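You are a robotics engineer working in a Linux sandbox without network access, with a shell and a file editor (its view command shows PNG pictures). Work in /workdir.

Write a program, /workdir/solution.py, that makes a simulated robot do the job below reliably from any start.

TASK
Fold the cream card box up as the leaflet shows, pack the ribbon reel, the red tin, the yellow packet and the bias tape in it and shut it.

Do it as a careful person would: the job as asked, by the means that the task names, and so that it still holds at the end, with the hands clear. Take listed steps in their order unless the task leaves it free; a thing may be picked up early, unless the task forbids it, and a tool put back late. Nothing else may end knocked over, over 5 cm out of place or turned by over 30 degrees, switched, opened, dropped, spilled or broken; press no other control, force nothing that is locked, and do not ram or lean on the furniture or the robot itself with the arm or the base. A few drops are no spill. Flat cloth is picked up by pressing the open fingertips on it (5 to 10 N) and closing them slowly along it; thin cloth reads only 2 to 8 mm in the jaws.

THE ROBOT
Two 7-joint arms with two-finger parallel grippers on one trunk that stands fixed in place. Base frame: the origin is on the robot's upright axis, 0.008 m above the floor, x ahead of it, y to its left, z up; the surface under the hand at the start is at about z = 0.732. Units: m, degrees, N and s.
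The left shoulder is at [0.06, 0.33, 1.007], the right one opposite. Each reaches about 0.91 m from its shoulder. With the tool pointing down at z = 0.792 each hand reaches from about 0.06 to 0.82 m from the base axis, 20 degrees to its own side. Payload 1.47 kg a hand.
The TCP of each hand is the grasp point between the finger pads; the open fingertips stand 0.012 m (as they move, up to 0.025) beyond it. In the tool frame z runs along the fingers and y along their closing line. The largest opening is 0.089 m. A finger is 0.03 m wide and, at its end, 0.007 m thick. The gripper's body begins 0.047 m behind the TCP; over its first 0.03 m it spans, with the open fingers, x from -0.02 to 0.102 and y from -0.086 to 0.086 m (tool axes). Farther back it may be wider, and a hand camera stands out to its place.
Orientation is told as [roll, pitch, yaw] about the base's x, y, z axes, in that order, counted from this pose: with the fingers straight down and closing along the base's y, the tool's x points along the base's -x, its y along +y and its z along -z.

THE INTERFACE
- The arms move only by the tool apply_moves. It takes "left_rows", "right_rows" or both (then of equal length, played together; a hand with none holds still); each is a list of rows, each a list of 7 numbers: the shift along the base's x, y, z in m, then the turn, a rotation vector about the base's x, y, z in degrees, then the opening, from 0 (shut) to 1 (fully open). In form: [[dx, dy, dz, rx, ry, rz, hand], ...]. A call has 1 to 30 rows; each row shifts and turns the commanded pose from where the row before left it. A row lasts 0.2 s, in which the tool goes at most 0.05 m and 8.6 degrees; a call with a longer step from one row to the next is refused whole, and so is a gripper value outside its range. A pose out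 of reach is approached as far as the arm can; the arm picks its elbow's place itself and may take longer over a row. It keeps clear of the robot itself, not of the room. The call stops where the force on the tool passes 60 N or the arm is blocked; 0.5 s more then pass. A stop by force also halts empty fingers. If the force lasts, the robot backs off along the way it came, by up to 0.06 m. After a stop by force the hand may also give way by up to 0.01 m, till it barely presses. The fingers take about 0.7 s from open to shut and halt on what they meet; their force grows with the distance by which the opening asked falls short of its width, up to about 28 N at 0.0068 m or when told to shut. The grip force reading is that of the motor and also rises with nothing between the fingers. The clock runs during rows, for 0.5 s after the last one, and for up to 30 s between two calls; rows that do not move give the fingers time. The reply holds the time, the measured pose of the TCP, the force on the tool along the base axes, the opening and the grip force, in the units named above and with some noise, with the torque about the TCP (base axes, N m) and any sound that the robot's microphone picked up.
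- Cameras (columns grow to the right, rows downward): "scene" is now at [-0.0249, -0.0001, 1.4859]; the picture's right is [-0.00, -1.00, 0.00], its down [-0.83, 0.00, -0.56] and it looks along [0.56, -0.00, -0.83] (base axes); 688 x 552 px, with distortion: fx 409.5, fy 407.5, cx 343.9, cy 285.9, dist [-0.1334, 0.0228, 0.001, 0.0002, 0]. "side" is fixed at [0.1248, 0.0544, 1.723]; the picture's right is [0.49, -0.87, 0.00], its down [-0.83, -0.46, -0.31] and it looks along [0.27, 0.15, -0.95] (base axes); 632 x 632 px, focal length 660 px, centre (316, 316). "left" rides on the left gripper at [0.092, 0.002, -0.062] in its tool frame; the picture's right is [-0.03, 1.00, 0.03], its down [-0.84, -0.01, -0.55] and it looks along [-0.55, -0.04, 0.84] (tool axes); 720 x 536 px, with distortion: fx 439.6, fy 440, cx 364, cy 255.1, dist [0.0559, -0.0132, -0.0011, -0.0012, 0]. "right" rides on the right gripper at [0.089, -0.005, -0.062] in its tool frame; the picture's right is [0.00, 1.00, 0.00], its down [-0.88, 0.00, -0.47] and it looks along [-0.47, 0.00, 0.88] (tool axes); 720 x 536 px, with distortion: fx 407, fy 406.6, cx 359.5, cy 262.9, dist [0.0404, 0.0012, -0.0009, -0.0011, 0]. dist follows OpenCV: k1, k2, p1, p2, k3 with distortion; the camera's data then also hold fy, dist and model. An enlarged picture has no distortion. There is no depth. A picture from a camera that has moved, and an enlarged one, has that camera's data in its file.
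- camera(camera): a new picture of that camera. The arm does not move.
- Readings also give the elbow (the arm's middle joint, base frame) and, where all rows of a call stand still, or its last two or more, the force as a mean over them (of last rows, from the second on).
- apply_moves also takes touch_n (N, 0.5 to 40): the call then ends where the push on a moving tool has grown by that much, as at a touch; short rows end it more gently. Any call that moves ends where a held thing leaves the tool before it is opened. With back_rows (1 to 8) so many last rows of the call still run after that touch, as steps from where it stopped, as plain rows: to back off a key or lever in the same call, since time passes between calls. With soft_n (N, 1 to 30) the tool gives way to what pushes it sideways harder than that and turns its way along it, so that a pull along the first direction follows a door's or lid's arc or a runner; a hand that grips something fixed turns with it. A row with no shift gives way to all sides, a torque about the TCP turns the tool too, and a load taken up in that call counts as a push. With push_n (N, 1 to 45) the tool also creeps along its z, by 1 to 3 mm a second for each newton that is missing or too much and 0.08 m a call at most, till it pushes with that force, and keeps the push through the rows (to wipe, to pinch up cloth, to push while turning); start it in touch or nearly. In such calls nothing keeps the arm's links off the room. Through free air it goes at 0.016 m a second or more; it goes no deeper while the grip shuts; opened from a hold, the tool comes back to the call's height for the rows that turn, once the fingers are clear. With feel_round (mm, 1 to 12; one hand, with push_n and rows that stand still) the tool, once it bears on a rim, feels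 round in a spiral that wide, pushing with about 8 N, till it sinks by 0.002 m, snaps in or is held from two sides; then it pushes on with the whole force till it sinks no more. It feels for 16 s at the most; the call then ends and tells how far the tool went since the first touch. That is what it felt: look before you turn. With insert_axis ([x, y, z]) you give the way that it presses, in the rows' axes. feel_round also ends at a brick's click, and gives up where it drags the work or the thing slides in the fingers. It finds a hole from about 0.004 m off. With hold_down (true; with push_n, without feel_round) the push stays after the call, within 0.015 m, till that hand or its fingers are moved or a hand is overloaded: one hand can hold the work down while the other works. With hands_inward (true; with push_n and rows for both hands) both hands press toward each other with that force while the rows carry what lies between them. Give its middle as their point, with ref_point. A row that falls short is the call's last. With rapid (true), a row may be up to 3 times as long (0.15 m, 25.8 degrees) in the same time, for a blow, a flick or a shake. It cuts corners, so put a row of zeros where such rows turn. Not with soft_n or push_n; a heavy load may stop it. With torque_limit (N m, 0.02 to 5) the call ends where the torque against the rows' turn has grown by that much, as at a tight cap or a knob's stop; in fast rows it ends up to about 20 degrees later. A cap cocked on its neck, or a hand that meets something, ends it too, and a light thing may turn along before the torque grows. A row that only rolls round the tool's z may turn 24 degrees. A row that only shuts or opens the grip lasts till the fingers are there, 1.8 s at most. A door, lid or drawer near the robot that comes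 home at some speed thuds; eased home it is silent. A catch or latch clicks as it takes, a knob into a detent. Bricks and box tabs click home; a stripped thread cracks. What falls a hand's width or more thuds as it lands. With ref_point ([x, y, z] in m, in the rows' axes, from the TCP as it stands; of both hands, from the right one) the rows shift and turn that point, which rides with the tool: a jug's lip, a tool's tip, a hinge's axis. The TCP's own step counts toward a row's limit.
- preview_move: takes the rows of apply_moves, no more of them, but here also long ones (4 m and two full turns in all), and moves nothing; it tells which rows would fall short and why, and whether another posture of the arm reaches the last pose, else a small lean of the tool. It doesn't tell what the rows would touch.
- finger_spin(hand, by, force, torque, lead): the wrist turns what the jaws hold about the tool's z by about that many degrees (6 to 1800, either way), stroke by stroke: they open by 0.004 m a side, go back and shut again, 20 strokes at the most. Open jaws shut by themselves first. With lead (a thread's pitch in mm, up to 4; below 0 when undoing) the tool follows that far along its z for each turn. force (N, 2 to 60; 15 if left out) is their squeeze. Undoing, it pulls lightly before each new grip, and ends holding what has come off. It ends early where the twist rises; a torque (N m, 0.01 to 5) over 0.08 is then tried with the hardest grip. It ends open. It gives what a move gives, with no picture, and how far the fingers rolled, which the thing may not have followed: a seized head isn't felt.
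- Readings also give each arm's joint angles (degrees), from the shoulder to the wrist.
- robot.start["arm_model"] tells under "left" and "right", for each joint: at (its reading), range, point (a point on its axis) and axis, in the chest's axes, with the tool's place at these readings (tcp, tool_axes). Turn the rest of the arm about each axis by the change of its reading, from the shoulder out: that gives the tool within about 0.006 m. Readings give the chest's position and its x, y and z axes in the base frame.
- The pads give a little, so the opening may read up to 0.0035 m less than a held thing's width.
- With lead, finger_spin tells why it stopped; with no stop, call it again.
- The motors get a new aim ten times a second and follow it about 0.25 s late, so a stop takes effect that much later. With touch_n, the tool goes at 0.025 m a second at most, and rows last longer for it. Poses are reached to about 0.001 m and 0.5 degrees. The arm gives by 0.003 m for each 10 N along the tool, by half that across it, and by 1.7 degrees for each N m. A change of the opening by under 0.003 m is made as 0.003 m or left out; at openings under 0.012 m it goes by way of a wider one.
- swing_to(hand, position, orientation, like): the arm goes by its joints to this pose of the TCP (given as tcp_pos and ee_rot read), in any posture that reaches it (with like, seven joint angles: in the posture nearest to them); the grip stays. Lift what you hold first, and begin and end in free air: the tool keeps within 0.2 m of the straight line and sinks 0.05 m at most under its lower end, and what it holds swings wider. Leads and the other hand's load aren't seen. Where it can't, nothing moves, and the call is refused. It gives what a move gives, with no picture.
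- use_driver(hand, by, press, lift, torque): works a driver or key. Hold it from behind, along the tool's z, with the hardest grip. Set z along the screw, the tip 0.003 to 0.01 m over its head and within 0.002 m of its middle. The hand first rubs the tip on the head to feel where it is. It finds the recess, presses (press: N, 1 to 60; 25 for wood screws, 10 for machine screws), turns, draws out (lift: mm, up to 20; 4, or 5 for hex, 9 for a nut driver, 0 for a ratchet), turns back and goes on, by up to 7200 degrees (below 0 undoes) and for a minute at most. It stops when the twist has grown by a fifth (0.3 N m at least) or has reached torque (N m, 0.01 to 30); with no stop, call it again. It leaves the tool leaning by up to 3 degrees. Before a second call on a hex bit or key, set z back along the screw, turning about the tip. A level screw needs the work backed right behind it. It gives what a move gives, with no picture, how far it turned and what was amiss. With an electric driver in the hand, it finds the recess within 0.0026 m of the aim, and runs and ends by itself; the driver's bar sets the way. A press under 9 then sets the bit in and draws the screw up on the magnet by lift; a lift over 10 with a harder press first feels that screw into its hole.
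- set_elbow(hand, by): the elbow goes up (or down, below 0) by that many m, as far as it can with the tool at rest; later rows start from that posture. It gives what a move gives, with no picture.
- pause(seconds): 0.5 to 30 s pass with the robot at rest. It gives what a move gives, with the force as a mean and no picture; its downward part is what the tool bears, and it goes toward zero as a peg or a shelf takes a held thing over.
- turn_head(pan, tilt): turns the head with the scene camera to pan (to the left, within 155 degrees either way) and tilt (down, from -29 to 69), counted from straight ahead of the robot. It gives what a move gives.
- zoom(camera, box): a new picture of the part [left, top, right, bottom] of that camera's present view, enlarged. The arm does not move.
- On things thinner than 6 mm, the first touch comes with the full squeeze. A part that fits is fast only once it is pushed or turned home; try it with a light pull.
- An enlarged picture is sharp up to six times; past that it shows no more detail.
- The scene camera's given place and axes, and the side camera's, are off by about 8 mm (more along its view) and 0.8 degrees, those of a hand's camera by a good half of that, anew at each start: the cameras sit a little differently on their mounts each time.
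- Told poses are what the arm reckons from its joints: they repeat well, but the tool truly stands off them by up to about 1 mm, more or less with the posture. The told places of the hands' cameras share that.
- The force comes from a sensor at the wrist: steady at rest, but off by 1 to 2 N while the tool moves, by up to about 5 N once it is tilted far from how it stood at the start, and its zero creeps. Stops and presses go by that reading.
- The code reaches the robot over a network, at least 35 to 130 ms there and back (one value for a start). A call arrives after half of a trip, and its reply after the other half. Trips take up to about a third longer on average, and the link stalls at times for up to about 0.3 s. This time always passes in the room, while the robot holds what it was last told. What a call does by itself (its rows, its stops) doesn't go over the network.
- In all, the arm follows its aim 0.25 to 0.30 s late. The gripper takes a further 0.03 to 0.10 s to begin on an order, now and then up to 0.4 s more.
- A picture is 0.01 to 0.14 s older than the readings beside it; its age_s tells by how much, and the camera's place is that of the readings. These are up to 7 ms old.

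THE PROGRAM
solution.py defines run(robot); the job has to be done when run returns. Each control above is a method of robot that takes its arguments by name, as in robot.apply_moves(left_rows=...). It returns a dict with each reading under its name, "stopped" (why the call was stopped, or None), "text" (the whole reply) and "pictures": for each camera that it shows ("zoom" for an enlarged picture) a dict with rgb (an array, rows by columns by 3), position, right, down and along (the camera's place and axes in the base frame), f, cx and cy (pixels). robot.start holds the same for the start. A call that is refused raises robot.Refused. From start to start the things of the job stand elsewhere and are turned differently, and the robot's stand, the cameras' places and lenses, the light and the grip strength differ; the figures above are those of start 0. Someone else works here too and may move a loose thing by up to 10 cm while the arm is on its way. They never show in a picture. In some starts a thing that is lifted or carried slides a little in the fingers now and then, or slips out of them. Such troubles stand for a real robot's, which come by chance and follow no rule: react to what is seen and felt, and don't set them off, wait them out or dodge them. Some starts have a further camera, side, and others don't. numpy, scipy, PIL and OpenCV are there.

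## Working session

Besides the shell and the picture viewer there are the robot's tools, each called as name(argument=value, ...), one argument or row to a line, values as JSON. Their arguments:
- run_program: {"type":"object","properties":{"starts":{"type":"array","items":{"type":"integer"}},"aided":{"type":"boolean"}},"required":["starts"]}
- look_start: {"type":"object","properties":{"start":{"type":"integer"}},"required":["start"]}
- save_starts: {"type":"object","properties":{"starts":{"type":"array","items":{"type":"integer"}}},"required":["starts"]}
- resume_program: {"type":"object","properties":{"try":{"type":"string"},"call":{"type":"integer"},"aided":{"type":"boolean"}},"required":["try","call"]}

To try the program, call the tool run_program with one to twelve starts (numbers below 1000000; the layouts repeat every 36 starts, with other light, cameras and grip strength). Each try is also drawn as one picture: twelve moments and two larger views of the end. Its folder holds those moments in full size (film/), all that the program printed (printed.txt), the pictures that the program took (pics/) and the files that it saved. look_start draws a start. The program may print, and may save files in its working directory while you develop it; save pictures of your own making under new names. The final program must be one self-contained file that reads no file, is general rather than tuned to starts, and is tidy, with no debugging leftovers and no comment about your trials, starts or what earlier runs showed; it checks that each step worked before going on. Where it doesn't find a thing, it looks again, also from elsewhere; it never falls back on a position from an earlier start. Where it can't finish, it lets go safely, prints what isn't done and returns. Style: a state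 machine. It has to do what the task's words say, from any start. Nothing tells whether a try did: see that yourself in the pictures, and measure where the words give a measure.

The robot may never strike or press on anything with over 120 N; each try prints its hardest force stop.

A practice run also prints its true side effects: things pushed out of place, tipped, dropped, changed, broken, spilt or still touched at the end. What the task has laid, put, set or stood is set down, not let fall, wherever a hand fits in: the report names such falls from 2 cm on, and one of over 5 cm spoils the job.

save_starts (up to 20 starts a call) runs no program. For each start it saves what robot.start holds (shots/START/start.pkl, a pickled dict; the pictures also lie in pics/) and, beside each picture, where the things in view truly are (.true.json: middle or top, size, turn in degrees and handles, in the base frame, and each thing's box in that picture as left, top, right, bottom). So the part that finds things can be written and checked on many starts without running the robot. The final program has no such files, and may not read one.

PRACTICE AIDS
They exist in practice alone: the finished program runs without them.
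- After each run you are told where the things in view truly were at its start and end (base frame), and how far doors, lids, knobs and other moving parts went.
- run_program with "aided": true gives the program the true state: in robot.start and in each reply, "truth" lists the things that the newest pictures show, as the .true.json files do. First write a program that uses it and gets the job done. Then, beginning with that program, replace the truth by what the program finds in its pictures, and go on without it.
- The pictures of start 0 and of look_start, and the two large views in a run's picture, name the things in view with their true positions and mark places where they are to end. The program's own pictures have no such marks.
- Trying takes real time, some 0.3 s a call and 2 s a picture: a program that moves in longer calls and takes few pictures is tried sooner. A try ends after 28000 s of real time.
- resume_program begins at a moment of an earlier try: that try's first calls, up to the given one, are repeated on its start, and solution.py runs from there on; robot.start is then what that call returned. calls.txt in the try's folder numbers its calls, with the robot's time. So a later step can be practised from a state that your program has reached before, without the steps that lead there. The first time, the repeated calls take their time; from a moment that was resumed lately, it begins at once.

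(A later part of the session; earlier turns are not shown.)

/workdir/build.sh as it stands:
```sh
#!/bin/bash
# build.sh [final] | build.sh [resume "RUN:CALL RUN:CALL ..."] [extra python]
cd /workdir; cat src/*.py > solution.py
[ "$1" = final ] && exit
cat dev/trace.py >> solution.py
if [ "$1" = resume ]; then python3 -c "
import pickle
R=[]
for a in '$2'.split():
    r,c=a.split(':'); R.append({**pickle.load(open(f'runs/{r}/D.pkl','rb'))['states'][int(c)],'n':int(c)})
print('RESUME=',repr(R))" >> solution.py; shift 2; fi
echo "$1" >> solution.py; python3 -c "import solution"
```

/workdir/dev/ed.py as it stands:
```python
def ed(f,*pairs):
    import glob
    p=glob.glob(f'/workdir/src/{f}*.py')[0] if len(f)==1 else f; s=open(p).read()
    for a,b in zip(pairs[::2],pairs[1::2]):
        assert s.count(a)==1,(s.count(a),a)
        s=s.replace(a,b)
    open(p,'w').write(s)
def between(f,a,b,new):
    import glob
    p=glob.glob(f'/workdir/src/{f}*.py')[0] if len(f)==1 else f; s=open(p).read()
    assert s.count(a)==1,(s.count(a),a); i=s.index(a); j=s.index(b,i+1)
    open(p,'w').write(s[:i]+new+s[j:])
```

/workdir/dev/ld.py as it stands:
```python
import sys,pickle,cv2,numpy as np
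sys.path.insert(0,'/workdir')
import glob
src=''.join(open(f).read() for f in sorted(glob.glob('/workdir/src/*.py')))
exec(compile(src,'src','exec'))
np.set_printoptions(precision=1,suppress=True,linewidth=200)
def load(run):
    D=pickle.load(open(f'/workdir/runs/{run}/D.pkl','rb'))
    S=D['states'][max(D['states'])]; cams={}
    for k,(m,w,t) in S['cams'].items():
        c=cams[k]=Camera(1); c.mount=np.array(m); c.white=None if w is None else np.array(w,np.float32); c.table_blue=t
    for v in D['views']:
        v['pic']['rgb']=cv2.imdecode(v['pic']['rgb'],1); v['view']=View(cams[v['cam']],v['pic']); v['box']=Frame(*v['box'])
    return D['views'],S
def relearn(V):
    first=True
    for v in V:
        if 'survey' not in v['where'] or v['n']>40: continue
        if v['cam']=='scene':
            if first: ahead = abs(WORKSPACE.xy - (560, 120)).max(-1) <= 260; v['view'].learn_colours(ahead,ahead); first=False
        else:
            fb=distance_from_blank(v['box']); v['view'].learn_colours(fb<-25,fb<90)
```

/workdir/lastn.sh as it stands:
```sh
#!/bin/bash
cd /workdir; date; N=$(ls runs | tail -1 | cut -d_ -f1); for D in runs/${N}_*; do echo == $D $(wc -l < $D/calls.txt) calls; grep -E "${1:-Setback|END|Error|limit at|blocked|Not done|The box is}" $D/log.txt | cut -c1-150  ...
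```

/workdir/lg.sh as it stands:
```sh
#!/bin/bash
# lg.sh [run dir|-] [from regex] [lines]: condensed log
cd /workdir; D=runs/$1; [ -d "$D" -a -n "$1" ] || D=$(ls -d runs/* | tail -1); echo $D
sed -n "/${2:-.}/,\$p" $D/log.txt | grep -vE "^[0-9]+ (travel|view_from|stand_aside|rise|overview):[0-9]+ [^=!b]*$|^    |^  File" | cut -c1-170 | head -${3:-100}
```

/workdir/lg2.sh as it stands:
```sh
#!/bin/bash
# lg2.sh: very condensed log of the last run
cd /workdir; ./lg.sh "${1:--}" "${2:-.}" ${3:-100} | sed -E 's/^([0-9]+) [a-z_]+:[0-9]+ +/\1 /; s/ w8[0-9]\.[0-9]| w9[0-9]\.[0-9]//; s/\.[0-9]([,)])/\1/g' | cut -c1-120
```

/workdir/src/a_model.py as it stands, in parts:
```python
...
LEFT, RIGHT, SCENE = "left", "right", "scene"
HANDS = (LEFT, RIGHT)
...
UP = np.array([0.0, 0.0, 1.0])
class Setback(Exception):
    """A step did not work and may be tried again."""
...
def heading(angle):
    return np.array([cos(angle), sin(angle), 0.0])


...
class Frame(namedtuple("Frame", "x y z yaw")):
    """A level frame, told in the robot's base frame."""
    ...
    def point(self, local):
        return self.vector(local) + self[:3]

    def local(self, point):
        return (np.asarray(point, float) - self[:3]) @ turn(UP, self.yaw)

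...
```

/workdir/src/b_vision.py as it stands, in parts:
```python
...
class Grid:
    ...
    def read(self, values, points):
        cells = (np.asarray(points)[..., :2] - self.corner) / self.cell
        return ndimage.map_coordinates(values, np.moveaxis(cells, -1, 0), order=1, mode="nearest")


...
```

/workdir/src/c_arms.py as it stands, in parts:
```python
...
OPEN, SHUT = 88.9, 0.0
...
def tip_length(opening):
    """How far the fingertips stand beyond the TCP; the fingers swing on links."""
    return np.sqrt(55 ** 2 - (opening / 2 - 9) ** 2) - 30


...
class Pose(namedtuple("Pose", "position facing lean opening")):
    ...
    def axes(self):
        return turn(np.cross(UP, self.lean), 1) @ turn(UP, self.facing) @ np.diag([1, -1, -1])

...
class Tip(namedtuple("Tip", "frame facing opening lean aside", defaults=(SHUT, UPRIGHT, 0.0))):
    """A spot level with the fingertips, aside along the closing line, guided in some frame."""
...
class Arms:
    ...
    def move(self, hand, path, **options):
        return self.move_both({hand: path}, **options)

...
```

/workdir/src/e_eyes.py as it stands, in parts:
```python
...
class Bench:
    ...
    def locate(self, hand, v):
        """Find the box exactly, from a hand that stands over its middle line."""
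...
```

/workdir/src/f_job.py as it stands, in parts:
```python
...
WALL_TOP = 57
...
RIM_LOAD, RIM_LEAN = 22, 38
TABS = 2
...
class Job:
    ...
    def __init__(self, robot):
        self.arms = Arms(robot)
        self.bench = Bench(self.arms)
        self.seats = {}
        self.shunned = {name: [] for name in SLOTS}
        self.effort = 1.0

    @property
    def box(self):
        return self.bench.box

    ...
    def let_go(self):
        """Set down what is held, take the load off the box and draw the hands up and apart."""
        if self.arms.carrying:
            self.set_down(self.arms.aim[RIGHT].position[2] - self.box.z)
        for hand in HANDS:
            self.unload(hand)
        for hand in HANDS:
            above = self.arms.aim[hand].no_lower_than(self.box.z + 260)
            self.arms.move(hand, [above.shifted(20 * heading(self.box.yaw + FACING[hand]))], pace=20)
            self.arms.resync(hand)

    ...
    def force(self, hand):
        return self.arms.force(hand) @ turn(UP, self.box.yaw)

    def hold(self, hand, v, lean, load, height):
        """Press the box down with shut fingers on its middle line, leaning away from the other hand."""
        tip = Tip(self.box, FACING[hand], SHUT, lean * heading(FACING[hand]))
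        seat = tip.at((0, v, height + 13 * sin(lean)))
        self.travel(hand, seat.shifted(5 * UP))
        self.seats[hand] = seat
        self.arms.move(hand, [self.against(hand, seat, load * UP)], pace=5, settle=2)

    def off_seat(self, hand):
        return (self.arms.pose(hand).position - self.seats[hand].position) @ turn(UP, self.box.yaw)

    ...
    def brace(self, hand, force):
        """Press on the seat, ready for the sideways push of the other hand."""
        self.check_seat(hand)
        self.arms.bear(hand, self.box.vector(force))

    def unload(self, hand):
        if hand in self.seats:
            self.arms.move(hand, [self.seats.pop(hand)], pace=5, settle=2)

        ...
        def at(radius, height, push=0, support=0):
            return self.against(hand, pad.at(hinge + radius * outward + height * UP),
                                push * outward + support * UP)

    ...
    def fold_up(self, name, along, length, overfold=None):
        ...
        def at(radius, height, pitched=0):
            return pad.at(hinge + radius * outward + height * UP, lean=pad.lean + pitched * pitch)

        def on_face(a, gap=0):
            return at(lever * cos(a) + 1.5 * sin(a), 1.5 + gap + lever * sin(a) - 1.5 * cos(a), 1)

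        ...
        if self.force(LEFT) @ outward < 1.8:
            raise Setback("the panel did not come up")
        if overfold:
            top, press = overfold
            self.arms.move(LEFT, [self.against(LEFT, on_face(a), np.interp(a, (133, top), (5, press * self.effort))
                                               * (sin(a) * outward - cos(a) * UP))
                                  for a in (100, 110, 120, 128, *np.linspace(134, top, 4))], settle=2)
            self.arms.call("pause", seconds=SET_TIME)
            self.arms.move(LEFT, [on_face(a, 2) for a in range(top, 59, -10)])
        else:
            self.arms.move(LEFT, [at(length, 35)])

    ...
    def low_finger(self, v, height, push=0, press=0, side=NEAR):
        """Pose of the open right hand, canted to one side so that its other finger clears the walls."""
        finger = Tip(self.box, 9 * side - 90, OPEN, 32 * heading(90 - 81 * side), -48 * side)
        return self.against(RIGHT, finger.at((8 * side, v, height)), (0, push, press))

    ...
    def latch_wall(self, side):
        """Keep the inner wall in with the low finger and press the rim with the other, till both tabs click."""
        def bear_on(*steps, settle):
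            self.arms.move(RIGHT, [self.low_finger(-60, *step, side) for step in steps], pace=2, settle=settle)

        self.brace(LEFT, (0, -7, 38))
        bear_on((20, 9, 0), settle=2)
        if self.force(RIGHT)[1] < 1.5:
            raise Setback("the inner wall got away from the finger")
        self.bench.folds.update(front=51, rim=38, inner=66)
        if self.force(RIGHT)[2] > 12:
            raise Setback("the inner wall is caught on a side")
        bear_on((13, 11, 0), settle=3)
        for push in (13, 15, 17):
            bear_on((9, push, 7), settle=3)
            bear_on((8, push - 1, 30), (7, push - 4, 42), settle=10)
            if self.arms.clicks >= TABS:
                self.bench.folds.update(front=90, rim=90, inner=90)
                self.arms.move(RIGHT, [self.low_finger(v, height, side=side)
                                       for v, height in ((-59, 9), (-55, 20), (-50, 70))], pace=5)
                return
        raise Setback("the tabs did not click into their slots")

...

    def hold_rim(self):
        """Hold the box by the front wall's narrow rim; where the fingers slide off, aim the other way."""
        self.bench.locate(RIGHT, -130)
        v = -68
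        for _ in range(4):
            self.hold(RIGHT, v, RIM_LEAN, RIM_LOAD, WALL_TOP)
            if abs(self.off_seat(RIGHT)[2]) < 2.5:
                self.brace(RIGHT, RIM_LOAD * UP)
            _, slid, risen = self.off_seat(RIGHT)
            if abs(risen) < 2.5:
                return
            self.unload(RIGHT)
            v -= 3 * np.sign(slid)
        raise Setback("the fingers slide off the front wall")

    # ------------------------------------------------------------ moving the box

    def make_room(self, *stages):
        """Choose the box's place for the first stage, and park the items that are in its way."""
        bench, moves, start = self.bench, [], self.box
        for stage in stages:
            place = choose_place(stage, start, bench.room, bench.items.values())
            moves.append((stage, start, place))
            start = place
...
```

```bash
cd /workdir && for D in runs/102_start20[0134589]; do echo $D; grep -A16 "== inner_wall" $D/log.txt | grep -E "bear" | sed -E 's/^([0-9]+) [a-z_]+:[0-9]+ +/\1 /; s/ w8[0-9]\.[0-9]| w9[0-9]\.[0-9]//' | cut -c1-110; done; python3 - <<'EOF'
exec(open('/workdir/dev/ld.py').read())
b=Frame(0,0,0,0); side=-1
f=Tip(b, 9 * side - 90, OPEN, 32 * heading(90 - 81 * side), -48 * side)
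p=f.at((8*side,-60,13)); print(p.position+p.axes[:,2]*tip_length(OPEN))
EOF
```

```text
runs/102_start200
159 l(-1.0,44.1,7.1) w0.0 F(0.4,-4.3,36.9)
160 l(-1.0,44.1,7.1) w0.0 F(-0.7,-6.2,39.2) T=26
161 r(33.4,-60.3,45.2) F(4.6,15.8,-0.6) T=37 I=130
162 r(31.2,-62.9,38.6) F(-0.1,12.4,3.0) T=48 I=126 box(0.6,-1.2,0.6,0.0)
163 r(32.2,-64.8,35.5) F(-2.5,11.3,11.0) T=58 I=122
164 r(33.2,-64.9,30.7) F(-0.0,12.4,37.5) EFr=90 T=86 I=94 !!heard: click, click
runs/102_start201
161 l(-2.0,44.2,7.7) w0.0 F(-0.3,-5.5,36.7) F=90 T=30 I=130
162 r(33.0,-61.9,45.4) F(2.6,12.3,1.6) T=40
163 r(30.8,-63.7,39.3) F(-2.7,9.7,5.8) T=50 I=125
164 r(32.8,-64.9,35.7) F(-2.9,10.3,12.8) T=57 I=122
165 r(33.7,-64.8,30.8) F(0.4,12.1,34.9) T=85 I=95 box(0.7,-2.0,0.3,0.0) !!heard: click, click
runs/102_start203
172 l(-1.6,42.5,6.9) w0.0 F(0.3,-5.0,37.6)
173 r(33.7,-63.1,45.2) F(3.6,13.1,0.5) T=41 I=129
174 r(31.9,-65.4,39.3) F(-2.9,9.6,5.3) T=51 I=125
175 r(33.4,-66.7,35.6) F(-2.2,10.3,11.1) T=57 I=122
176 r(34.4,-66.7,30.7) F(-1.0,11.1,36.1) EFr=90 T=87 I=93 !!heard: click, click
runs/102_start204
148 l(-3.2,44.4,7.4) w0.0 F(0.5,-5.9,36.5)
149 r(32.4,-62.0,45.2) F(3.2,13.8,-0.7) Sl=89 T=42 I=128 box(-2.1,-1.5,0.5,0.0)
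150 r(30.6,-65.3,39.2) F(-1.6,10.8,3.7) T=52 I=124
151 r(29.9,-66.0,35.6) F(-5.6,9.7,12.7) T=59 I=120
152 r(30.5,-66.0,30.1) F(-4.4,10.4,37.6) T=88 I=92 !!heard: click, click
runs/102_start205
195 l(-0.8,42.3,7.5) w0.0 F(-0.1,-3.8,37.8) F=90 T=22 I=134 box(-0.8,-2.0,-0.3,0.0)
196 l(-0.8,42.3,7.6) w0.0 F(-0.7,-6.7,37.9)
197 r(32.1,-60.1,46.0) F(3.8,15.0,1.2) T=32 I=132
198 r(30.4,-62.6,40.5) F(-2.1,12.0,6.3) T=42 I=128
199 r(31.2,-64.3,35.8) F(-3.1,11.7,12.2) T=52 I=124
200 r(33.4,-64.8,31.8) F(-1.3,11.4,39.9) T=70 I=108
201 r(32.7,-67.2,32.9) F(0.5,13.4,6.7) I=111
202 r(32.1,-66.8,30.3) F(-2.1,11.4,37.6) T=85 I=95 box(0.2,-2.0,-0.3,0.0) !!heard: click, click
runs/102_start208
163 l(0.2,44.0,8.3) w0.0 F(-0.1,-4.6,38.9)
164 l(0.2,44.1,8.3) w0.0 F(0.2,-7.3,38.3)
165 r(33.5,-68.1,44.1) F(1.2,6.9,1.5) F=90 T=59 I=121
166 r(31.8,-68.0,38.3) F(-0.7,8.7,3.4)
167 r(33.7,-67.7,36.3) F(-1.8,8.9,12.2) T=61 I=119
168 r(33.3,-67.5,32.1) F(-2.8,9.7,41.7) T=89 I=92 !!heard: click, click
runs/102_start209
150 l(-1.8,41.1,7.5) w0.0 F(1.3,-6.6,35.7)
151 l(-1.7,41.0,7.4) w0.0 F(-1.2,-6.6,40.3)
152 l(-1.7,41.0,7.5) w0.0 F(-0.1,-6.9,36.5)
153 r(34.6,-68.9,43.7) F(1.1,4.2,0.5) F=90 T=68 I=112
154 r(32.1,-68.5,37.9) F(-2.8,5.2,3.2)
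155 r(32.2,-68.3,34.3) F(-4.7,6.8,9.3) T=73 I=107
156 r(33.6,-68.2,30.4) F(-2.0,7.1,31.1) T=88 I=92 !!heard: click, click
[ 32.2 -66.4  38.4]
```

```bash
cd /workdir; python3 - <<'EOF'
import pickle,glob
for r in sorted(glob.glob('runs/102_*'))+sorted(glob.glob('runs/079_*'))[:4]:
    D=pickle.load(open(r+'/D.pkl','rb')); t=D['views'][0]['truth']; b=t['cream card box']
    print(r,{k:b[k] for k in b if k in('size','centre','yaw')}, {k:v for k,v in t['cream card box inner wall'].items() if k not in('name','box')} if r.endswith('202') or r.endswith('200') else '')
EOF
grep -E "^12[3-9] |^13[0-3] " runs/103_start202/log.txt | cut -c1-140
```

```text
runs/102_start200 {'centre': [0.55, 0.173, 0.745], 'size': [0.173, 0.163, 0.003], 'yaw': -7.0} {'centre': [0.53, 0.006, 0.745], 'handles': [[0.528, -0.012, 0.745]], 'moves': 'turns', 'axis': [-0.99, 0.12, 0.0], 'pivot': [0.533, 0.032, 0.745], 'now': -0.0, 'shut_open': [90.0, 0.0]}
runs/102_start201 {'centre': [0.576, 0.167, 0.738], 'size': [0.173, 0.163, 0.003], 'yaw': 8.0} 
runs/102_start202 {'centre': [0.445, 0.124, 0.734], 'size': [0.173, 0.163, 0.003], 'yaw': -7.0} {'centre': [0.426, -0.043, 0.734], 'handles': [[0.424, -0.061, 0.734]], 'moves': 'turns', 'axis': [-0.99, 0.11, 0.0], 'pivot': [0.429, -0.017, 0.734], 'now': -0.0, 'shut_open': [90.0, 0.0]}
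runs/102_start203 {'centre': [0.485, 0.16, 0.75], 'size': [0.173, 0.163, 0.003], 'yaw': -13.0} 
runs/102_start204 {'centre': [0.599, 0.17, 0.746], 'size': [0.173, 0.163, 0.003], 'yaw': 14.0} 
runs/102_start205 {'centre': [0.482, 0.165, 0.732], 'size': [0.173, 0.163, 0.003], 'yaw': 35.0} 
runs/102_start206 {'centre': [0.54, 0.165, 0.741], 'size': [0.173, 0.163, 0.003], 'yaw': -4.0} 
runs/102_start207 {'centre': [0.526, 0.139, 0.747], 'size': [0.173, 0.163, 0.003], 'yaw': -79.0} 
runs/102_start208 {'centre': [0.602, 0.214, 0.739], 'size': [0.173, 0.163, 0.003], 'yaw': -11.0} 
runs/102_start209 {'centre': [0.409, 0.264, 0.746], 'size': [0.173, 0.163, 0.003], 'yaw': -11.0} 
runs/079_start121 {'centre': [0.578, 0.169, 0.751], 'size': [0.173, 0.163, 0.003], 'yaw': 0.0} 
runs/079_start50 {'centre': [0.379, 0.04, 0.745], 'size': [0.173, 0.163, 0.003], 'yaw': -4.0} 
runs/079_start61 {'centre': [0.482, 0.165, 0.732], 'size': [0.173, 0.163, 0.003], 'yaw': 35.0} 
runs/079_start62 {'centre': [0.54, 0.165, 0.741], 'size': [0.173, 0.163, 0.003], 'yaw': -4.0} 
123 roll_wall:1285  r(31.6,-45.0,49.6) w89.2 F(0.5,3.9,1.9) Sr=90 EFr=92 EFl=89 F=86 T=69 I=68 box(-3.6,-4.0,-0.1,0.0)
124 roll_wall:1285  r(32.7,-55.7,45.8) w88.8 F(0.8,3.3,1.5) Sl=89 EFr=90 F=88 I=86
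125 bear:593  l(-5.1,39.9,7.3) w0.0 F(-0.4,-6.0,37.5) T=71
126 bear_on:1311  r(33.6,-66.5,43.7) w88.8 F(1.3,7.0,1.9) F=90 I=105
127 bear_on:1311  r(31.3,-65.6,37.7) w89.2 F(-2.8,7.7,4.8)
128 bear_on:1311  r(31.7,-65.7,34.9) w88.8 F(-4.3,8.9,12.3) box(-2.6,-3.9,-0.1,0.0)
129 bear_on:1311  r(33.5,-65.7,32.7) w90.7 F(-2.5,10.2,36.6)
130 bear_on:1311  r(33.8,-67.1,33.9) w90.4 F(0.4,11.4,7.6) I=107 box(-3.5,-5.0,-0.1,0.0)
131 bear_on:1311  r(32.8,-67.0,32.3) w90.7 F(-4.6,8.8,38.6)
132 bear_on:1311  r(33.9,-67.6,33.8) w90.4 F(-0.7,11.5,9.8)
133 bear_on:1311  r(33.1,-67.5,32.5) w90.7 F(-5.5,9.2,40.4)
```

```bash
cd /workdir && python3 - <<'EOF'
exec(open('/workdir/dev/ed.py').read())
ed('f','''        """Set down what is held, take the load off the box and draw the hands up and apart."""''',
'''        """Set down what is held and draw the hands up and apart, the one that holds the box last."""''',
'''        for hand in HANDS:
            self.unload(hand)
        for hand in HANDS:
            above =''','''        for hand in sorted(HANDS, key=lambda hand: hand in self.seats):
            self.unload(hand)
            above =''',
'''        bear_on((13, 11, 0), settle=3)
        for push in (13, 15, 17):
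''','''        for push in (13, 17, 21):
            bear_on((13, push - 2, 0), settle=3)
''',
'''        self.effort = 1.0

''','''        self.effort = 1.0
        self.rim = -67.5

''')
between('f','    def hold_rim(self):','    # ------------------------------------------------------------ moving the box','''    def hold_rim(self):
        """Hold the box by the front wall's narrow rim; where the fingers slide off, aim the other way."""
        self.bench.locate(RIGHT, -130)
        for _ in range(3):
            self.hold(RIGHT, self.rim, RIM_LEAN, RIM_LOAD, WALL_TOP)
            if abs(self.off_seat(RIGHT)[2]) < 2.5:
                self.brace(RIGHT, RIM_LOAD * UP)
            if abs(self.off_seat(RIGHT)[2]) < 2.5:
                return
            slid = self.box.point(self.off_seat(RIGHT))
            self.unload(RIGHT)
            self.bench.locate(RIGHT, -130)
            self.rim -= 2.5 * np.sign(self.box.local(slid)[1])
        raise Setback("the fingers slide off the front wall")

''')
EOF
./build.sh resume "103_start202:119"; head -3 runs/103_start202/calls.txt; wc -l runs/103_start202/calls.txt
```

```text
1 4.8 s swing_to
2 9.6 s swing_to
3 9.6 s camera
363 runs/103_start202/calls.txt
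```

resume_program(
  try="103_start202",
  call=119,
  aided=true,
)

```text
start 202: the program ran to its end; ended at 731 s after 235 calls; force stops 0; side effects: none; picture: runs/104_start202/film.png
truly, at the start (base frame, m): cream card box middle [0.445, 0.124, 0.734], turned -7.0 degrees; ribbon reel middle [0.332, -0.173, 0.742], turned -69.0 degrees; cream card box inside top [0.445, 0.126, 0.736], turned -7.0 degrees; red tin middle [0.593, -0.119, 0.741], turned 35.0 degrees; yellow packet middle [0.392, -0.145, 0.741], turned -53.0 degrees; bias tape middle [0.491, -0.148, 0.741], turned -74.0 degrees; cream card box front wall middle [0.432, 0.016, 0.734], turned to -0.0 degrees (shut 90.0, open 0.0); cream card box right side middle [0.557, 0.111, 0.734], turned to -0.0 degrees (shut 90.0, open 0.0); cream card box back wall middle [0.457, 0.231, 0.734], turned to -0.0 degrees (shut 90.0, open 0.0); cream card box left side middle [0.332, 0.137, 0.734], turned to -0.0 degrees (shut 90.0, open 0.0); cream card box wall top middle [0.429, -0.013, 0.734], turned to -0.0 degrees (shut 90.0, open 0.0); cream card box right front ear middle [0.545, 0.004, 0.734], turned to -0.0 degrees (shut 90.0, open 0.0); cream card box left front ear middle [0.32, 0.03, 0.734], turned to -0.0 degrees (shut 90.0, open 0.0); cream card box right back ear middle [0.569, 0.218, 0.734], turned to 0.0 degrees (shut 90.0, open 0.0); cream card box inner wall middle [0.426, -0.043, 0.734], turned to -0.0 degrees (shut 90.0, open 0.0); cream card box left back ear middle [0.345, 0.244, 0.734], turned to 0.0 degrees (shut 90.0, open 0.0)
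truly, at the end (base frame, m): cream card box middle [0.437, 0.05, 0.734], turned 5.0 degrees; ribbon reel middle [0.464, 0.091, 0.745], turned -155.0 degrees; cream card box inside top [0.437, 0.051, 0.736], turned 5.0 degrees; red tin middle [0.411, 0.008, 0.744], turned 25.0 degrees; cream card box left back ear middle [0.373, 0.123, 0.761], turned to 89.5 degrees (shut 90.0, open 0.0)
truly, parts that move: cream card box front wall turns from 90 (shut) to 0 (open) degrees: -0 at the start, -0 to 90.8 on the way, 89.5 at the end; cream card box right side turns from 90 (shut) to 0 (open) degrees: -0 at the start, -0 to 149.6 on the way, 91.1 at the end; cream card box back wall turns from 90 (shut) to 0 (open) degrees: -0 at the start, -0.1 to 90.5 on the way, 87.1 at the end; cream card box left side turns from 90 (shut) to 0 (open) degrees: -0 at the start, -0 to 146.8 on the way, 89.4 at the end; cream card box wall top turns from 90 (shut) to 0 (open) degrees: -0 at the start, -0 to 87.2 on the way, 83 at the end; cream card box right front ear turns from 90 (shut) to 0 (open) degrees: -0 at the start, -39.2 to 172 on the way, 89.6 at the end; cream card box left front ear turns from 90 (shut) to 0 (open) degrees: -0 at the start, -27.9 to 170.3 on the way, 89.6 at the end; cream card box right back ear turns from 90 (shut) to 0 (open) degrees: 0 at the start, -39.2 to 172 on the way, 89.6 at the end
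```

```bash
cd /workdir && ./lastn.sh; ./lg2.sh - "== inner_wall" 16;  ./lg2.sh - "== back_wall" 26; ./lg2.sh - "== shut" 34
```

```text
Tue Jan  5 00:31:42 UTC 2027
== runs/104_start202 354 calls
      1 Setback in rolling the inner wall into its slots: the tabs did not click into their slots.
      1 The box is folded, packed and shut.
      1 END Sr=91 Sl=89 EFr=90 EFl=90 EBr=90 EBl=90 F=90 T=83 I=96 B=87 L=93 Wr=92 Wl=92 Fl=86
runs/104_start202
== inner_wall call 119 t 249.7
120 r(32,-226,120) F(-0,0,0) Sr=89 Sl=88 EFr=100 EFl=90 EBr=92 EBl=91 F=28 T=3 I=17 box(-2,-1,-0,0)
122 r(30,-81,88) F(-3,-3,4) EFl=98 F=91 T=20 I=39
123 r(31,-44,49) F(0,3,1) Sr=90 EFr=92 EFl=89 F=86 T=69 I=68 box(-3,-4,-0,0)
124 r(33,-55,45) F(0,3,1) Sl=89 EFr=90 F=88 I=86
125 l(-5,39,7) w0.0 F(-0,-6,37) T=71
126 r(33,-66,43) F(1,7,1) F=90 I=105
127 r(31,-65,38) F(-2,8,4)
128 r(31,-65,34) F(-4,8,12) box(-2,-3,-0,0)
129 r(33,-65,32) F(-2,10,36)
130 r(34,-69,35) F(2,8,-0) F=86 T=52 I=90 box(-4,-32,-0,0) !!stopped in row 16 (right hand): the held thing left the too
131 pause l(-5,37,8) w0.0 F(-0,-1,3) r(34,-70,35) F(-0,1,-0) box(-3,-32,-0,0)
132 l(-5,40,7) w0.0 F(0,-5,37) I=94 box(-4,-29,-0,1)
133 r(34,-73,35) F(-1,8,-1) F=88 I=102 B=3 box(-4,-29,-0,3)
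134 r(34,-75,28) F(-0,9,0) B=0 box(-4,-29,-0,0)
135 r(29,-75,17) F(-6,8,17) I=104 box(-2,-30,0,0)
runs/104_start202
== back_wall call 245 t 529.0
  # sight_box 438,37,732,3.9 n169 share 0.93 doubt 0.9 err(-2,2,0)
248 r(-0,-67,110) w0.0 F(0,-0,-0) box(-2,2,0,0)
250 r(-4,-67,57) w0.0 F(0,-0,5) box(-3,12,0,0)
251 r(-0,-67,64) w0.0 F(0,-0,-0) box(-3,13,0,0)
  # sight_box 436,48,732,4.0 n166 share 0.92 doubt 0.9 err(-2,3,0)
254 r(-0,-64,110) w0.0 F(0,-0,-0) box(-2,3,0,0)
256 r(-1,-63,65) w0.0 F(-0,-0,20) box(-2,3,0,0)
259 l(-0,290,134) F(-0,1,0) L=14 Fl=69 box(-2,3,0,0)
260 l(0,92,196) F(0,1,2) Fl=71
261 l(0,10,146) F(-1,2,1) L=46 Fl=48
262 l(0,31,123) F(-1,1,2) B=90 L=39
263 l(0,332,190) F(-0,0,0)
264 r(-0,-64,65) w0.0 F(0,-0,2)
265 r(-0,-99,129) w0.0 F(-0,-0,-0) L=19
266 swing_to B=43
  # lid 42
== pack call 268 t 575.1
  # sight_box 437,49,732,4.6 n164 share 0.88 doubt 0.8 err(-3,1,-0)
  # items 
271 r(-118,-215,117) F(0,0,0) box(-3,1,-0,0)
  # items  reel(-122,-211|53x53 e3) packet(-60,-188|59x40 e2)
276 camera
  # items  reel(-122,-211|53x53 e3) packet(-60,-188|58x39 e2)
277 r(-122,-210,34) w76.8 F(-0,0,0)
278 r(-121,-210,9) w76.8 F(0,0,0)
runs/104_start202
== shut call 330 t 676.8
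  # sight_box 439,51,732,4.6 n169 share 0.97 doubt 0.8 err(-3,2,0)
335 r(-0,-63,65) w0.0 F(-1,-0,20) box(-2,3,0,0)
338 l(-0,61,78) F(-0,1,0) B=90 L=42
339 l(-0,53,72) F(-0,2,0) L=56
340 r(0,-64,65) w0.0 F(0,-0,1) box(-2,1,0,0)
341 r(-0,-149,72) w0.0 F(-0,0,0)
342 l(-0,47,64) F(-0,0,1) L=69 box(-2,-1,-0,0)
343 r(0,-139,78) w0.0 F(-0,0,0) box(-2,-0,-0,0)
344 r(0,-76,58) w0.0 F(-0,-1,0) Fl=105 box(-2,6,0,0)
345 l(0,47,56) F(-0,5,4) L=81 Fl=99 box(-2,7,0,0)
346 r(-0,-164,70) w0.0 F(0,0,0) EBr=90 B=87 L=86 Fl=91 box(-2,-3,0,0)
347 l(-0,251,250) F(-0,0,0) box(-3,-3,0,0)
350 r(0,-49,54) w0.0 F(0,0,0) L=93 Fl=86 box(-2,-1,0,0)
  # items 
The box is folded, packed and shut.
END Sr=91 Sl=89 EFr=90 EFl=90 EBr=90 EBl=90 F=90 T=83 I=96 B=87 L=93 Wr=92 Wl=92 Fl=86
```

```bash
cd /workdir && python3 - <<'EOF'
exec(open('/workdir/dev/ed.py').read())
ed('f','''        for push in (13, 17, 21):
            bear_on((13, push - 2, 0), settle=3)
''','''        bear_on((13, 11, 0), settle=3)
        missing = np.clip(11 - self.force(RIGHT)[1], 0, 4)
        for push in missing + np.array([13, 16, 19]):
''')
EOF
./build.sh resume "103_start202:119" "STOP='place_tray'"
```

```text
(no output)
```

resume_program(
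  try="103_start202",
  call=119,
  aided=true,
)

```text
start 202: the program ran to its end; ended at 379 s after 51 calls; force stops 0; side effects: none; picture: runs/105_start202/film.png
truly, at the start (base frame, m): cream card box middle [0.445, 0.124, 0.734], turned -7.0 degrees; ribbon reel middle [0.332, -0.173, 0.742], turned -69.0 degrees; cream card box inside top [0.445, 0.126, 0.736], turned -7.0 degrees; red tin middle [0.593, -0.119, 0.741], turned 35.0 degrees; yellow packet middle [0.392, -0.145, 0.741], turned -53.0 degrees; bias tape middle [0.491, -0.148, 0.741], turned -74.0 degrees; cream card box front wall middle [0.432, 0.016, 0.734], turned to -0.0 degrees (shut 90.0, open 0.0); cream card box right side middle [0.557, 0.111, 0.734], turned to -0.0 degrees (shut 90.0, open 0.0); cream card box back wall middle [0.457, 0.231, 0.734], turned to -0.0 degrees (shut 90.0, open 0.0); cream card box left side middle [0.332, 0.137, 0.734], turned to -0.0 degrees (shut 90.0, open 0.0); cream card box wall top middle [0.429, -0.013, 0.734], turned to -0.0 degrees (shut 90.0, open 0.0); cream card box right front ear middle [0.545, 0.004, 0.734], turned to -0.0 degrees (shut 90.0, open 0.0); cream card box left front ear middle [0.32, 0.03, 0.734], turned to -0.0 degrees (shut 90.0, open 0.0); cream card box right back ear middle [0.569, 0.218, 0.734], turned to 0.0 degrees (shut 90.0, open 0.0); cream card box inner wall middle [0.426, -0.043, 0.734], turned to -0.0 degrees (shut 90.0, open 0.0); cream card box left back ear middle [0.345, 0.244, 0.734], turned to 0.0 degrees (shut 90.0, open 0.0)
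truly, at the end (base frame, m): cream card box middle [0.446, 0.086, 0.734], turned -7.0 degrees; ribbon reel middle [0.332, -0.173, 0.742], turned -69.0 degrees; cream card box inside top [0.446, 0.087, 0.736], turned -7.0 degrees; red tin middle [0.593, -0.119, 0.741], turned 35.0 degrees; yellow packet middle [0.392, -0.145, 0.741], turned -53.0 degrees; bias tape middle [0.491, -0.148, 0.741], turned -74.0 degrees; cream card box wall top middle [0.436, 0.008, 0.787], turned to 84.8 degrees (shut 90.0, open 0.0); cream card box inner wall middle [0.437, 0.011, 0.762], turned to 94.4 degrees (shut 90.0, open 0.0); cream card box front wall middle [0.436, 0.004, 0.761], turned to 89.5 degrees (shut 90.0, open 0.0); cream card box left front ear middle [0.379, 0.015, 0.761], turned to 89.6 degrees (shut 90.0, open 0.0); cream card box right front ear middle [0.493, 0.0, 0.761], turned to 89.6 degrees (shut 90.0, open 0.0); cream card box left side middle [0.36, 0.097, 0.761], turned to 89.4 degrees (shut 90.0, open 0.0); cream card box right side middle [0.532, 0.074, 0.761], turned to 90.1 degrees (shut 90.0, open 0.0); cream card box lid middle [0.474, 0.295, 0.734], turned to -0.1 degrees (shut 90.0, open 0.0); cream card box left back ear middle [0.399, 0.17, 0.761], turned to 90.2 degrees (shut 90.0, open 0.0); cream card box right back ear middle [0.513, 0.155, 0.761], turned to 91.2 degrees (shut 90.0, open 0.0)
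truly, parts that move: cream card box front wall turns from 90 (shut) to 0 (open) degrees: -0 at the start, -0 to 90.8 on the way, 89.5 at the end; cream card box right side turns from 90 (shut) to 0 (open) degrees: -0 at the start, -0 to 92 on the way, 90.1 at the end; cream card box back wall turns from 90 (shut) to 0 (open) degrees: -0 at the start, -0 to 0.3 on the way, 0.1 at the end; cream card box left side turns from 90 (shut) to 0 (open) degrees: -0 at the start, -0 to 89.5 on the way, 89.4 at the end; cream card box wall top turns from 90 (shut) to 0 (open) degrees: -0 at the start, -0 to 86.7 on the way, 84.8 at the end; cream card box right front ear turns from 90 (shut) to 0 (open) degrees: -0 at the start, -0 to 99.5 on the way, 89.6 at the end; cream card box left front ear turns from 90 (shut) to 0 (open) degrees: -0 at the start, -0 to 97.7 on the way, 89.6 at the end; cream card box right back ear turns from 90 (shut) to 0 (open) degrees: 0 at the start, 0 to 91.8 on the way, 91.2 at the end
```

```bash
cd /workdir && ./lg2.sh - "== inner_wall" 26 | tail -21
```

```text
125 l(-5,39,7) w0.0 F(-0,-5,37)
126 r(33,-66,44) F(1,7,1) I=106
127 r(31,-65,37) F(-2,7,4)
128 r(31,-66,35) F(-4,11,13) box(-2,-4,-0,0)
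129 r(33,-66,32) F(-3,13,37)
130 r(33,-68,33) F(-0,14,10) F=90 box(-3,-6,-0,0)
131 r(33,-68,32) F(-5,12,41)
132 r(34,-69,33) F(-1,15,11) I=108 box(-3,-7,-0,0)
133 r(33,-70,32) F(-6,12,43)
Setback in rolling the inner wall into its slots: the tabs did not click into their slots.
134 r(29,-81,64) F(1,-0,0) F=81 T=45 I=83 box(-6,-45,-0,0) !!stopped in row 4 (right hand): the held thing left the tool
135 pause l(-7,29,10) w0.0 F(-1,0,0) r(28,-82,64) F(-0,0,1) box(-7,-47,-0,0)
136 l(-7,39,7) w0.0 F(-1,-7,36) T=43 I=84 box(-5,-39,-0,0)
137 r(33,-111,249) F(-0,0,0) Sr=89 Sl=88 box(-4,-36,-0,0)
138 l(-4,46,8) w0.0 F(-1,0,3) box(-0,-31,-0,0)
139 l(-4,67,236) w0.0 F(-0,-0,0) F=51 T=40 I=66 box(-1,-32,-0,0)
  # sight_box 449,88,732,-5.6 n444 share 0.99 doubt 1.6 err(-1,0,-0)
== inner_wall call 142 t 313.5
143 r(-0,-130,177) F(0,-0,0) box(-1,0,-0,0)
  # sight_box 451,86,732,-5.3 n150 share 0.93 doubt 0.8 err(-3,2,-0)
145 l(0,44,106) w0.0 F(-1,0,0) box(-3,2,-0,0)
```

```bash
cd /workdir && python3 - <<'EOF'
exec(open('/workdir/dev/ed.py').read())
between('f','        missing = np.clip(11','    def place_tray','''        for push in (13, 15, 17):
            if self.arms.clicks < TABS:
                bear_on((9, push, 7), settle=3)
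                bear_on((8, push - 1, 30), (7, push - 4, 42), settle=10)
        self.arms.move(RIGHT, [self.low_finger(v, height, side=side)
                               for v, height in ((-59, 9), (-55, 20), (-50, 70))], pace=5)
        if self.arms.clicks < TABS:
            raise Setback("the tabs did not click into their slots")
        self.bench.folds.update(front=90, rim=90, inner=90)

''')
EOF
./build.sh resume "103_start202:119" "STOP='place_tray'; FINE=.2"
```

```text
(no output)
```

resume_program(
  try="103_start202",
  call=119,
  aided=true,
)

```text
start 202: the program ran to its end; ended at 382 s after 50 calls; force stops 0; side effects: none; picture: runs/106_start202/film.png
truly, at the start (base frame, m): cream card box middle [0.445, 0.124, 0.734], turned -7.0 degrees; ribbon reel middle [0.332, -0.173, 0.742], turned -69.0 degrees; cream card box inside top [0.445, 0.126, 0.736], turned -7.0 degrees; red tin middle [0.593, -0.119, 0.741], turned 35.0 degrees; yellow packet middle [0.392, -0.145, 0.741], turned -53.0 degrees; bias tape middle [0.491, -0.148, 0.741], turned -74.0 degrees; cream card box front wall middle [0.432, 0.016, 0.734], turned to -0.0 degrees (shut 90.0, open 0.0); cream card box right side middle [0.557, 0.111, 0.734], turned to -0.0 degrees (shut 90.0, open 0.0); cream card box back wall middle [0.457, 0.231, 0.734], turned to -0.0 degrees (shut 90.0, open 0.0); cream card box left side middle [0.332, 0.137, 0.734], turned to -0.0 degrees (shut 90.0, open 0.0); cream card box wall top middle [0.429, -0.013, 0.734], turned to -0.0 degrees (shut 90.0, open 0.0); cream card box right front ear middle [0.545, 0.004, 0.734], turned to -0.0 degrees (shut 90.0, open 0.0); cream card box left front ear middle [0.32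, 0.03, 0.734], turned to -0.0 degrees (shut 90.0, open 0.0); cream card box right back ear middle [0.569, 0.218, 0.734], turned to 0.0 degrees (shut 90.0, open 0.0); cream card box inner wall middle [0.426, -0.043, 0.734], turned to -0.0 degrees (shut 90.0, open 0.0); cream card box left back ear middle [0.345, 0.244, 0.734], turned to 0.0 degrees (shut 90.0, open 0.0)
truly, at the end (base frame, m): cream card box middle [0.447, 0.112, 0.734], turned -5.0 degrees; ribbon reel middle [0.332, -0.173, 0.742], turned -69.0 degrees; cream card box inside top [0.447, 0.114, 0.736], turned -5.0 degrees; red tin middle [0.593, -0.119, 0.741], turned 35.0 degrees; yellow packet middle [0.392, -0.145, 0.741], turned -53.0 degrees; bias tape middle [0.491, -0.148, 0.741], turned -74.0 degrees; cream card box wall top middle [0.441, 0.034, 0.788], turned to 79.9 degrees (shut 90.0, open 0.0); cream card box inner wall middle [0.441, 0.038, 0.762], turned to 99.2 degrees (shut 90.0, open 0.0); cream card box front wall middle [0.441, 0.031, 0.761], turned to 89.6 degrees (shut 90.0, open 0.0); cream card box left front ear middle [0.384, 0.039, 0.761], turned to 89.6 degrees (shut 90.0, open 0.0); cream card box right front ear middle [0.498, 0.029, 0.761], turned to 89.6 degrees (shut 90.0, open 0.0); cream card box left side middle [0.361, 0.119, 0.761], turned to 89.9 degrees (shut 90.0, open 0.0); cream card box right side middle [0.533, 0.105, 0.761], turned to 90.1 degrees (shut 90.0, open 0.0); cream card box lid middle [0.464, 0.323, 0.734], turned to -0.0 degrees (shut 90.0, open 0.0); cream card box left back ear middle [0.397, 0.194, 0.761], turned to 90.5 degrees (shut 90.0, open 0.0); cream card box right back ear middle [0.51, 0.185, 0.761], turned to 91.5 degrees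 (shut 90.0, open 0.0)
truly, parts that move: cream card box front wall turns from 90 (shut) to 0 (open) degrees: -0 at the start, -0 to 90.8 on the way, 89.6 at the end; cream card box right side turns from 90 (shut) to 0 (open) degrees: -0 at the start, -0 to 92 on the way, 90.1 at the end; cream card box back wall turns from 90 (shut) to 0 (open) degrees: -0 at the start, -0 to 0.3 on the way, 0 at the end; cream card box left side turns from 90 (shut) to 0 (open) degrees: -0 at the start, -0 to 89.9 on the way, 89.9 at the end; cream card box wall top turns from 90 (shut) to 0 (open) degrees: -0 at the start, -0 to 82.2 on the way, 79.9 at the end; cream card box right front ear turns from 90 (shut) to 0 (open) degrees: -0 at the start, -0 to 99.5 on the way, 89.6 at the end; cream card box left front ear turns from 90 (shut) to 0 (open) degrees: -0 at the start, -0 to 97.7 on the way, 89.6 at the end; cream card box right back ear turns from 90 (shut) to 0 (open) degrees: 0 at the start, 0 to 91.8 on the way, 91.5 at the end
```

```bash
cd /workdir && grep -E "^1(2[4-9]|3[0-9]) |Setback|END" runs/106_start202/log.txt | cut -c1-170; ls runs/106_start202/film | head -20
```

```text
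124 roll_wall:1285  r(33.1,-55.8,45.9) w88.8 F(0.8,3.3,1.5) Sl=89.4 EFr=89.5 EFl=89.5 F=88.0 T=70.9 I=86.5
125 bear:593  l(-5.4,39.6,7.3) w0.0 F(-0.4,-6.0,37.5) I=86.9
126 bear_on:1311  r(33.8,-66.2,43.8) w88.8 F(1.3,7.0,1.9) F=89.6 T=69.9 I=105.4
127 bear_on:1311  r(31.1,-65.8,38.1) w89.2 F(-2.1,8.1,4.5)
128 bear_on:1311  r(31.6,-65.5,34.8) w88.8 F(-4.3,8.8,12.3) I=105.7 box(-2.6,-3.9,-0.1,0.0)
129 bear_on:1311  r(33.3,-65.8,32.7) w90.7 F(-2.5,10.1,36.7) T=70.2
130 bear_on:1311  r(34.0,-66.6,33.8) w90.4 F(0.8,12.1,8.9) T=69.8 I=106.2 box(-3.5,-5.0,-0.1,0.0)
131 bear_on:1311  r(32.7,-66.4,32.5) w90.7 F(-5.3,9.6,39.9) T=70.2
132 bear_on:1311  r(33.7,-67.2,33.5) w90.4 F(0.3,13.0,10.7) T=69.9 I=106.7
133 bear_on:1311  r(33.2,-67.1,32.3) w90.7 F(-5.8,10.3,41.7) Sr=90.2 T=70.2
134 latch_wall:1325  r(31.8,-62.8,33.4) w88.4 F(0.2,1.4,0.3) Sr=89.4 Sl=88.7 EBr=91.6 EBl=90.7 F=88.2 T=61.6 I=97.6 box(-4.5,-15.2,2.9,0.0) !!stopped in row 8 (right hand
135 take_stop:647 pause l(-4.6,41.0,7.9) w0.0 F(-1.0,-0.6,3.9) r(31.9,-63.0,33.1) w88.4 F(-0.1,1.2,0.3) T=61.4
136 take_stop:655  l(-4.8,41.2,7.4) w0.0 F(1.2,-4.9,36.4) I=98.1 box(-4.6,-14.2,2.9,0.0)
137 latch_wall:1325  r(31.7,-57.9,94.0) w88.4 F(-0.1,-0.1,-0.1) Sr=88.7 Sl=87.5 EFr=88.4 EFl=87.8 F=51.2 T=39.3 I=63.5 box(-5.6,-14.3,2.9,0.0)
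Setback in rolling the inner wall into its slots: the tabs did not click into their slots.
138 let_go:1043  r(31.2,-77.8,248.8) w88.4 F(0.2,0.3,-0.3)
139 unload:1079  l(-3.2,46.7,7.8) w0.0 F(-1.6,0.3,5.8) F=50.9 B=0.0 box(-4.1,-9.1,2.9,0.0)
END Sr=90 Sl=90 EFr=90 EFl=90 EBr=92 EBl=90 F=90 T=80 I=99 B=0 L=-0 Wr=0 Wl=0 Fl=0
00_248s.png
01_267s.png
02_284s.png
03_284s.png
04_299s.png
05_315s.png
06_318s.png
07_337s.png
08_358s.png
09_358s.png
10_379s.png
11_382s.png
```

```bash
cd /workdir && python3 - <<'EOF'
exec(open('/workdir/dev/ed.py').read())
ed('f','''        bear_on((13, 11, 0), settle=3)
''','''        bear_on((20, max(9, 22 - self.force(RIGHT)[1]), 0), settle=2)
        bear_on((13, 11, 0), settle=3)
''')
EOF
./build.sh resume "103_start202:119" "STOP='place_tray'; FINE=.2; ONCE()"
```

```text
(no output)
```

resume_program(
  try="103_start202",
  call=119,
  aided=true,
)

```text
start 202: the program ran to its end; ended at 296 s after 17 calls; force stops 0; side effects: none; picture: runs/107_start202/film.png
truly, at the start (base frame, m): cream card box middle [0.445, 0.124, 0.734], turned -7.0 degrees; ribbon reel middle [0.332, -0.173, 0.742], turned -69.0 degrees; cream card box inside top [0.445, 0.126, 0.736], turned -7.0 degrees; red tin middle [0.593, -0.119, 0.741], turned 35.0 degrees; yellow packet middle [0.392, -0.145, 0.741], turned -53.0 degrees; bias tape middle [0.491, -0.148, 0.741], turned -74.0 degrees; cream card box front wall middle [0.432, 0.016, 0.734], turned to -0.0 degrees (shut 90.0, open 0.0); cream card box right side middle [0.557, 0.111, 0.734], turned to -0.0 degrees (shut 90.0, open 0.0); cream card box back wall middle [0.457, 0.231, 0.734], turned to -0.0 degrees (shut 90.0, open 0.0); cream card box left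 side middle [0.332, 0.137, 0.734], turned to -0.0 degrees (shut 90.0, open 0.0); cream card box wall top middle [0.429, -0.013, 0.734], turned to -0.0 degrees (shut 90.0, open 0.0); cream card box right front ear middle [0.545, 0.004, 0.734], turned to -0.0 degrees (shut 90.0, open 0.0); cream card box left front ear middle [0.32, 0.03, 0.734], turned to -0.0 degrees (shut 90.0, open 0.0); cream card box right back ear middle [0.569, 0.218, 0.734], turned to 0.0 degrees (shut 90.0, open 0.0); cream card box inner wall middle [0.426, -0.043, 0.734], turned to -0.0 degrees (shut 90.0, open 0.0); cream card box left back ear middle [0.345, 0.244, 0.734], turned to 0.0 degrees (shut 90.0, open 0.0)
truly, at the end (base frame, m): cream card box middle [0.451, 0.123, 0.734], turned -6.0 degrees; ribbon reel middle [0.332, -0.173, 0.742], turned -69.0 degrees; cream card box inside top [0.451, 0.125, 0.736], turned -6.0 degrees; red tin middle [0.593, -0.119, 0.741], turned 35.0 degrees; yellow packet middle [0.392, -0.145, 0.741], turned -53.0 degrees; bias tape middle [0.491, -0.148, 0.741], turned -74.0 degrees; cream card box wall top middle [0.443, 0.045, 0.787], turned to 88.9 degrees (shut 90.0, open 0.0); cream card box inner wall middle [0.443, 0.049, 0.761], turned to 90.3 degrees (shut 90.0, open 0.0); cream card box right front ear middle [0.5, 0.039, 0.76], turned to 89.6 degrees (shut 90.0, open 0.0); cream card box front wall middle [0.443, 0.042, 0.761], turned to 89.5 degrees (shut 90.0, open 0.0); cream card box right side middle [0.537, 0.115, 0.761], turned to 90.3 degrees (shut 90.0, open 0.0); cream card box left front ear middle [0.386, 0.051, 0.761], turned to 89.6 degrees (shut 90.0, open 0.0); cream card box left side middle [0.364, 0.132, 0.761],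 turned to 89.3 degrees (shut 90.0, open 0.0); cream card box lid middle [0.472, 0.333, 0.734], turned to -0.1 degrees (shut 90.0, open 0.0); cream card box right back ear middle [0.515, 0.194, 0.76], turned to 91.8 degrees (shut 90.0, open 0.0); cream card box back wall middle [0.461, 0.231, 0.734], turned to 0.0 degrees (shut 90.0, open 0.0)
truly, parts that move: cream card box front wall turns from 90 (shut) to 0 (open) degrees: -0 at the start, -0 to 90.8 on the way, 89.5 at the end; cream card box right side turns from 90 (shut) to 0 (open) degrees: -0 at the start, -0 to 90.4 on the way, 90.3 at the end; cream card box back wall turns from 90 (shut) to 0 (open) degrees: -0 at the start, -0 to 0.3 on the way, 0 at the end; cream card box left side turns from 90 (shut) to 0 (open) degrees: -0 at the start, -0 to 89.4 on the way, 89.3 at the end; cream card box wall top turns from 90 (shut) to 0 (open) degrees: -0 at the start, -0 to 89 on the way, 88.9 at the end; cream card box right front ear turns from 90 (shut) to 0 (open) degrees: -0 at the start, -0 to 99.5 on the way, 89.6 at the end; cream card box left front ear turns from 90 (shut) to 0 (open) degrees: -0 at the start, -0 to 97.7 on the way, 89.6 at the end; cream card box right back ear turns from 90 (shut) to 0 (open) degrees: 0 at the start, 0 to 91.8 on the way, 91.8 at the end
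```

```bash
cd /workdir && grep -E "^1(2[4-9]|3[0-9]) |Setback|END" runs/107_start202/log.txt | cut -c1-170
```

```text
124 roll_wall:1285  r(33.1,-55.8,45.9) w88.8 F(0.8,3.3,1.5) Sl=89.4 EFr=89.5 EFl=89.5 F=88.0 T=70.9 I=86.5
125 bear:593  l(-5.4,39.6,7.3) w0.0 F(-0.4,-6.0,37.5) I=86.9
126 bear_on:1311  r(33.8,-66.2,43.8) w88.8 F(1.3,7.0,1.9) F=89.6 T=69.9 I=105.4
127 bear_on:1311  r(33.7,-69.0,43.2) w89.2 F(-0.6,8.2,2.9) F=90.0 I=109.9
128 bear_on:1311  r(32.1,-68.5,37.2) w89.7 F(-2.7,4.8,3.1) T=70.3
129 bear_on:1311  r(32.5,-68.2,33.6) w89.2 F(-2.4,7.6,9.9) F=89.7 T=78.9 I=101.4
130 bear_on:1311  r(33.7,-67.9,30.0) w89.7 F(-3.6,7.7,35.2) F=89.5 T=88.9 I=91.2 !!heard: click, click
131 latch_wall:1326  r(32.7,-66.2,31.6) w88.8 F(0.2,0.0,1.0) I=90.2 box(-2.7,-2.9,-0.1,0.0) !!stopped in row 7 (right hand): the held thing left the tool; the commanded p
132 take_stop:647 pause l(-4.8,41.1,8.0) w0.0 F(-1.8,0.7,4.8) r(32.5,-66.3,31.7) w88.8 F(0.5,-0.2,1.0)
133 take_stop:655  l(-4.5,41.6,7.3) w0.0 F(0.1,-3.5,39.5) box(-2.8,-1.9,-0.1,0.0)
134 latch_wall:1326  r(31.8,-55.9,94.4) w88.4 F(-0.2,-0.2,0.0)
135 unload:1079  l(-2.9,45.8,7.9) w0.0 F(-1.1,-0.1,7.4) box(-1.3,2.2,-0.1,0.0)
136 travel:674  l(-0.7,200.1,129.5) w0.0 F(-0.8,0.1,0.3) B=0.0 box(-2.2,2.1,-0.1,0.0)
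END Sr=90 Sl=89 EFr=90 EFl=90 EBr=92 EBl=91 F=90 T=89 I=90 B=0 L=-0
```

```bash
cd /workdir && python3 - <<'EOF'
exec(open('/workdir/dev/ed.py').read())
ed('f','''            self.arms.move(LEFT, [on_face(a, 2) for a in range(top, 59, -10)])
''','''            self.arms.move(LEFT, [on_face(a, 2) for a in range(top, 59, -10)])
            self.brace(RIGHT, 36 * UP)
''')
EOF
./build.sh
```

```text
(no output)
```

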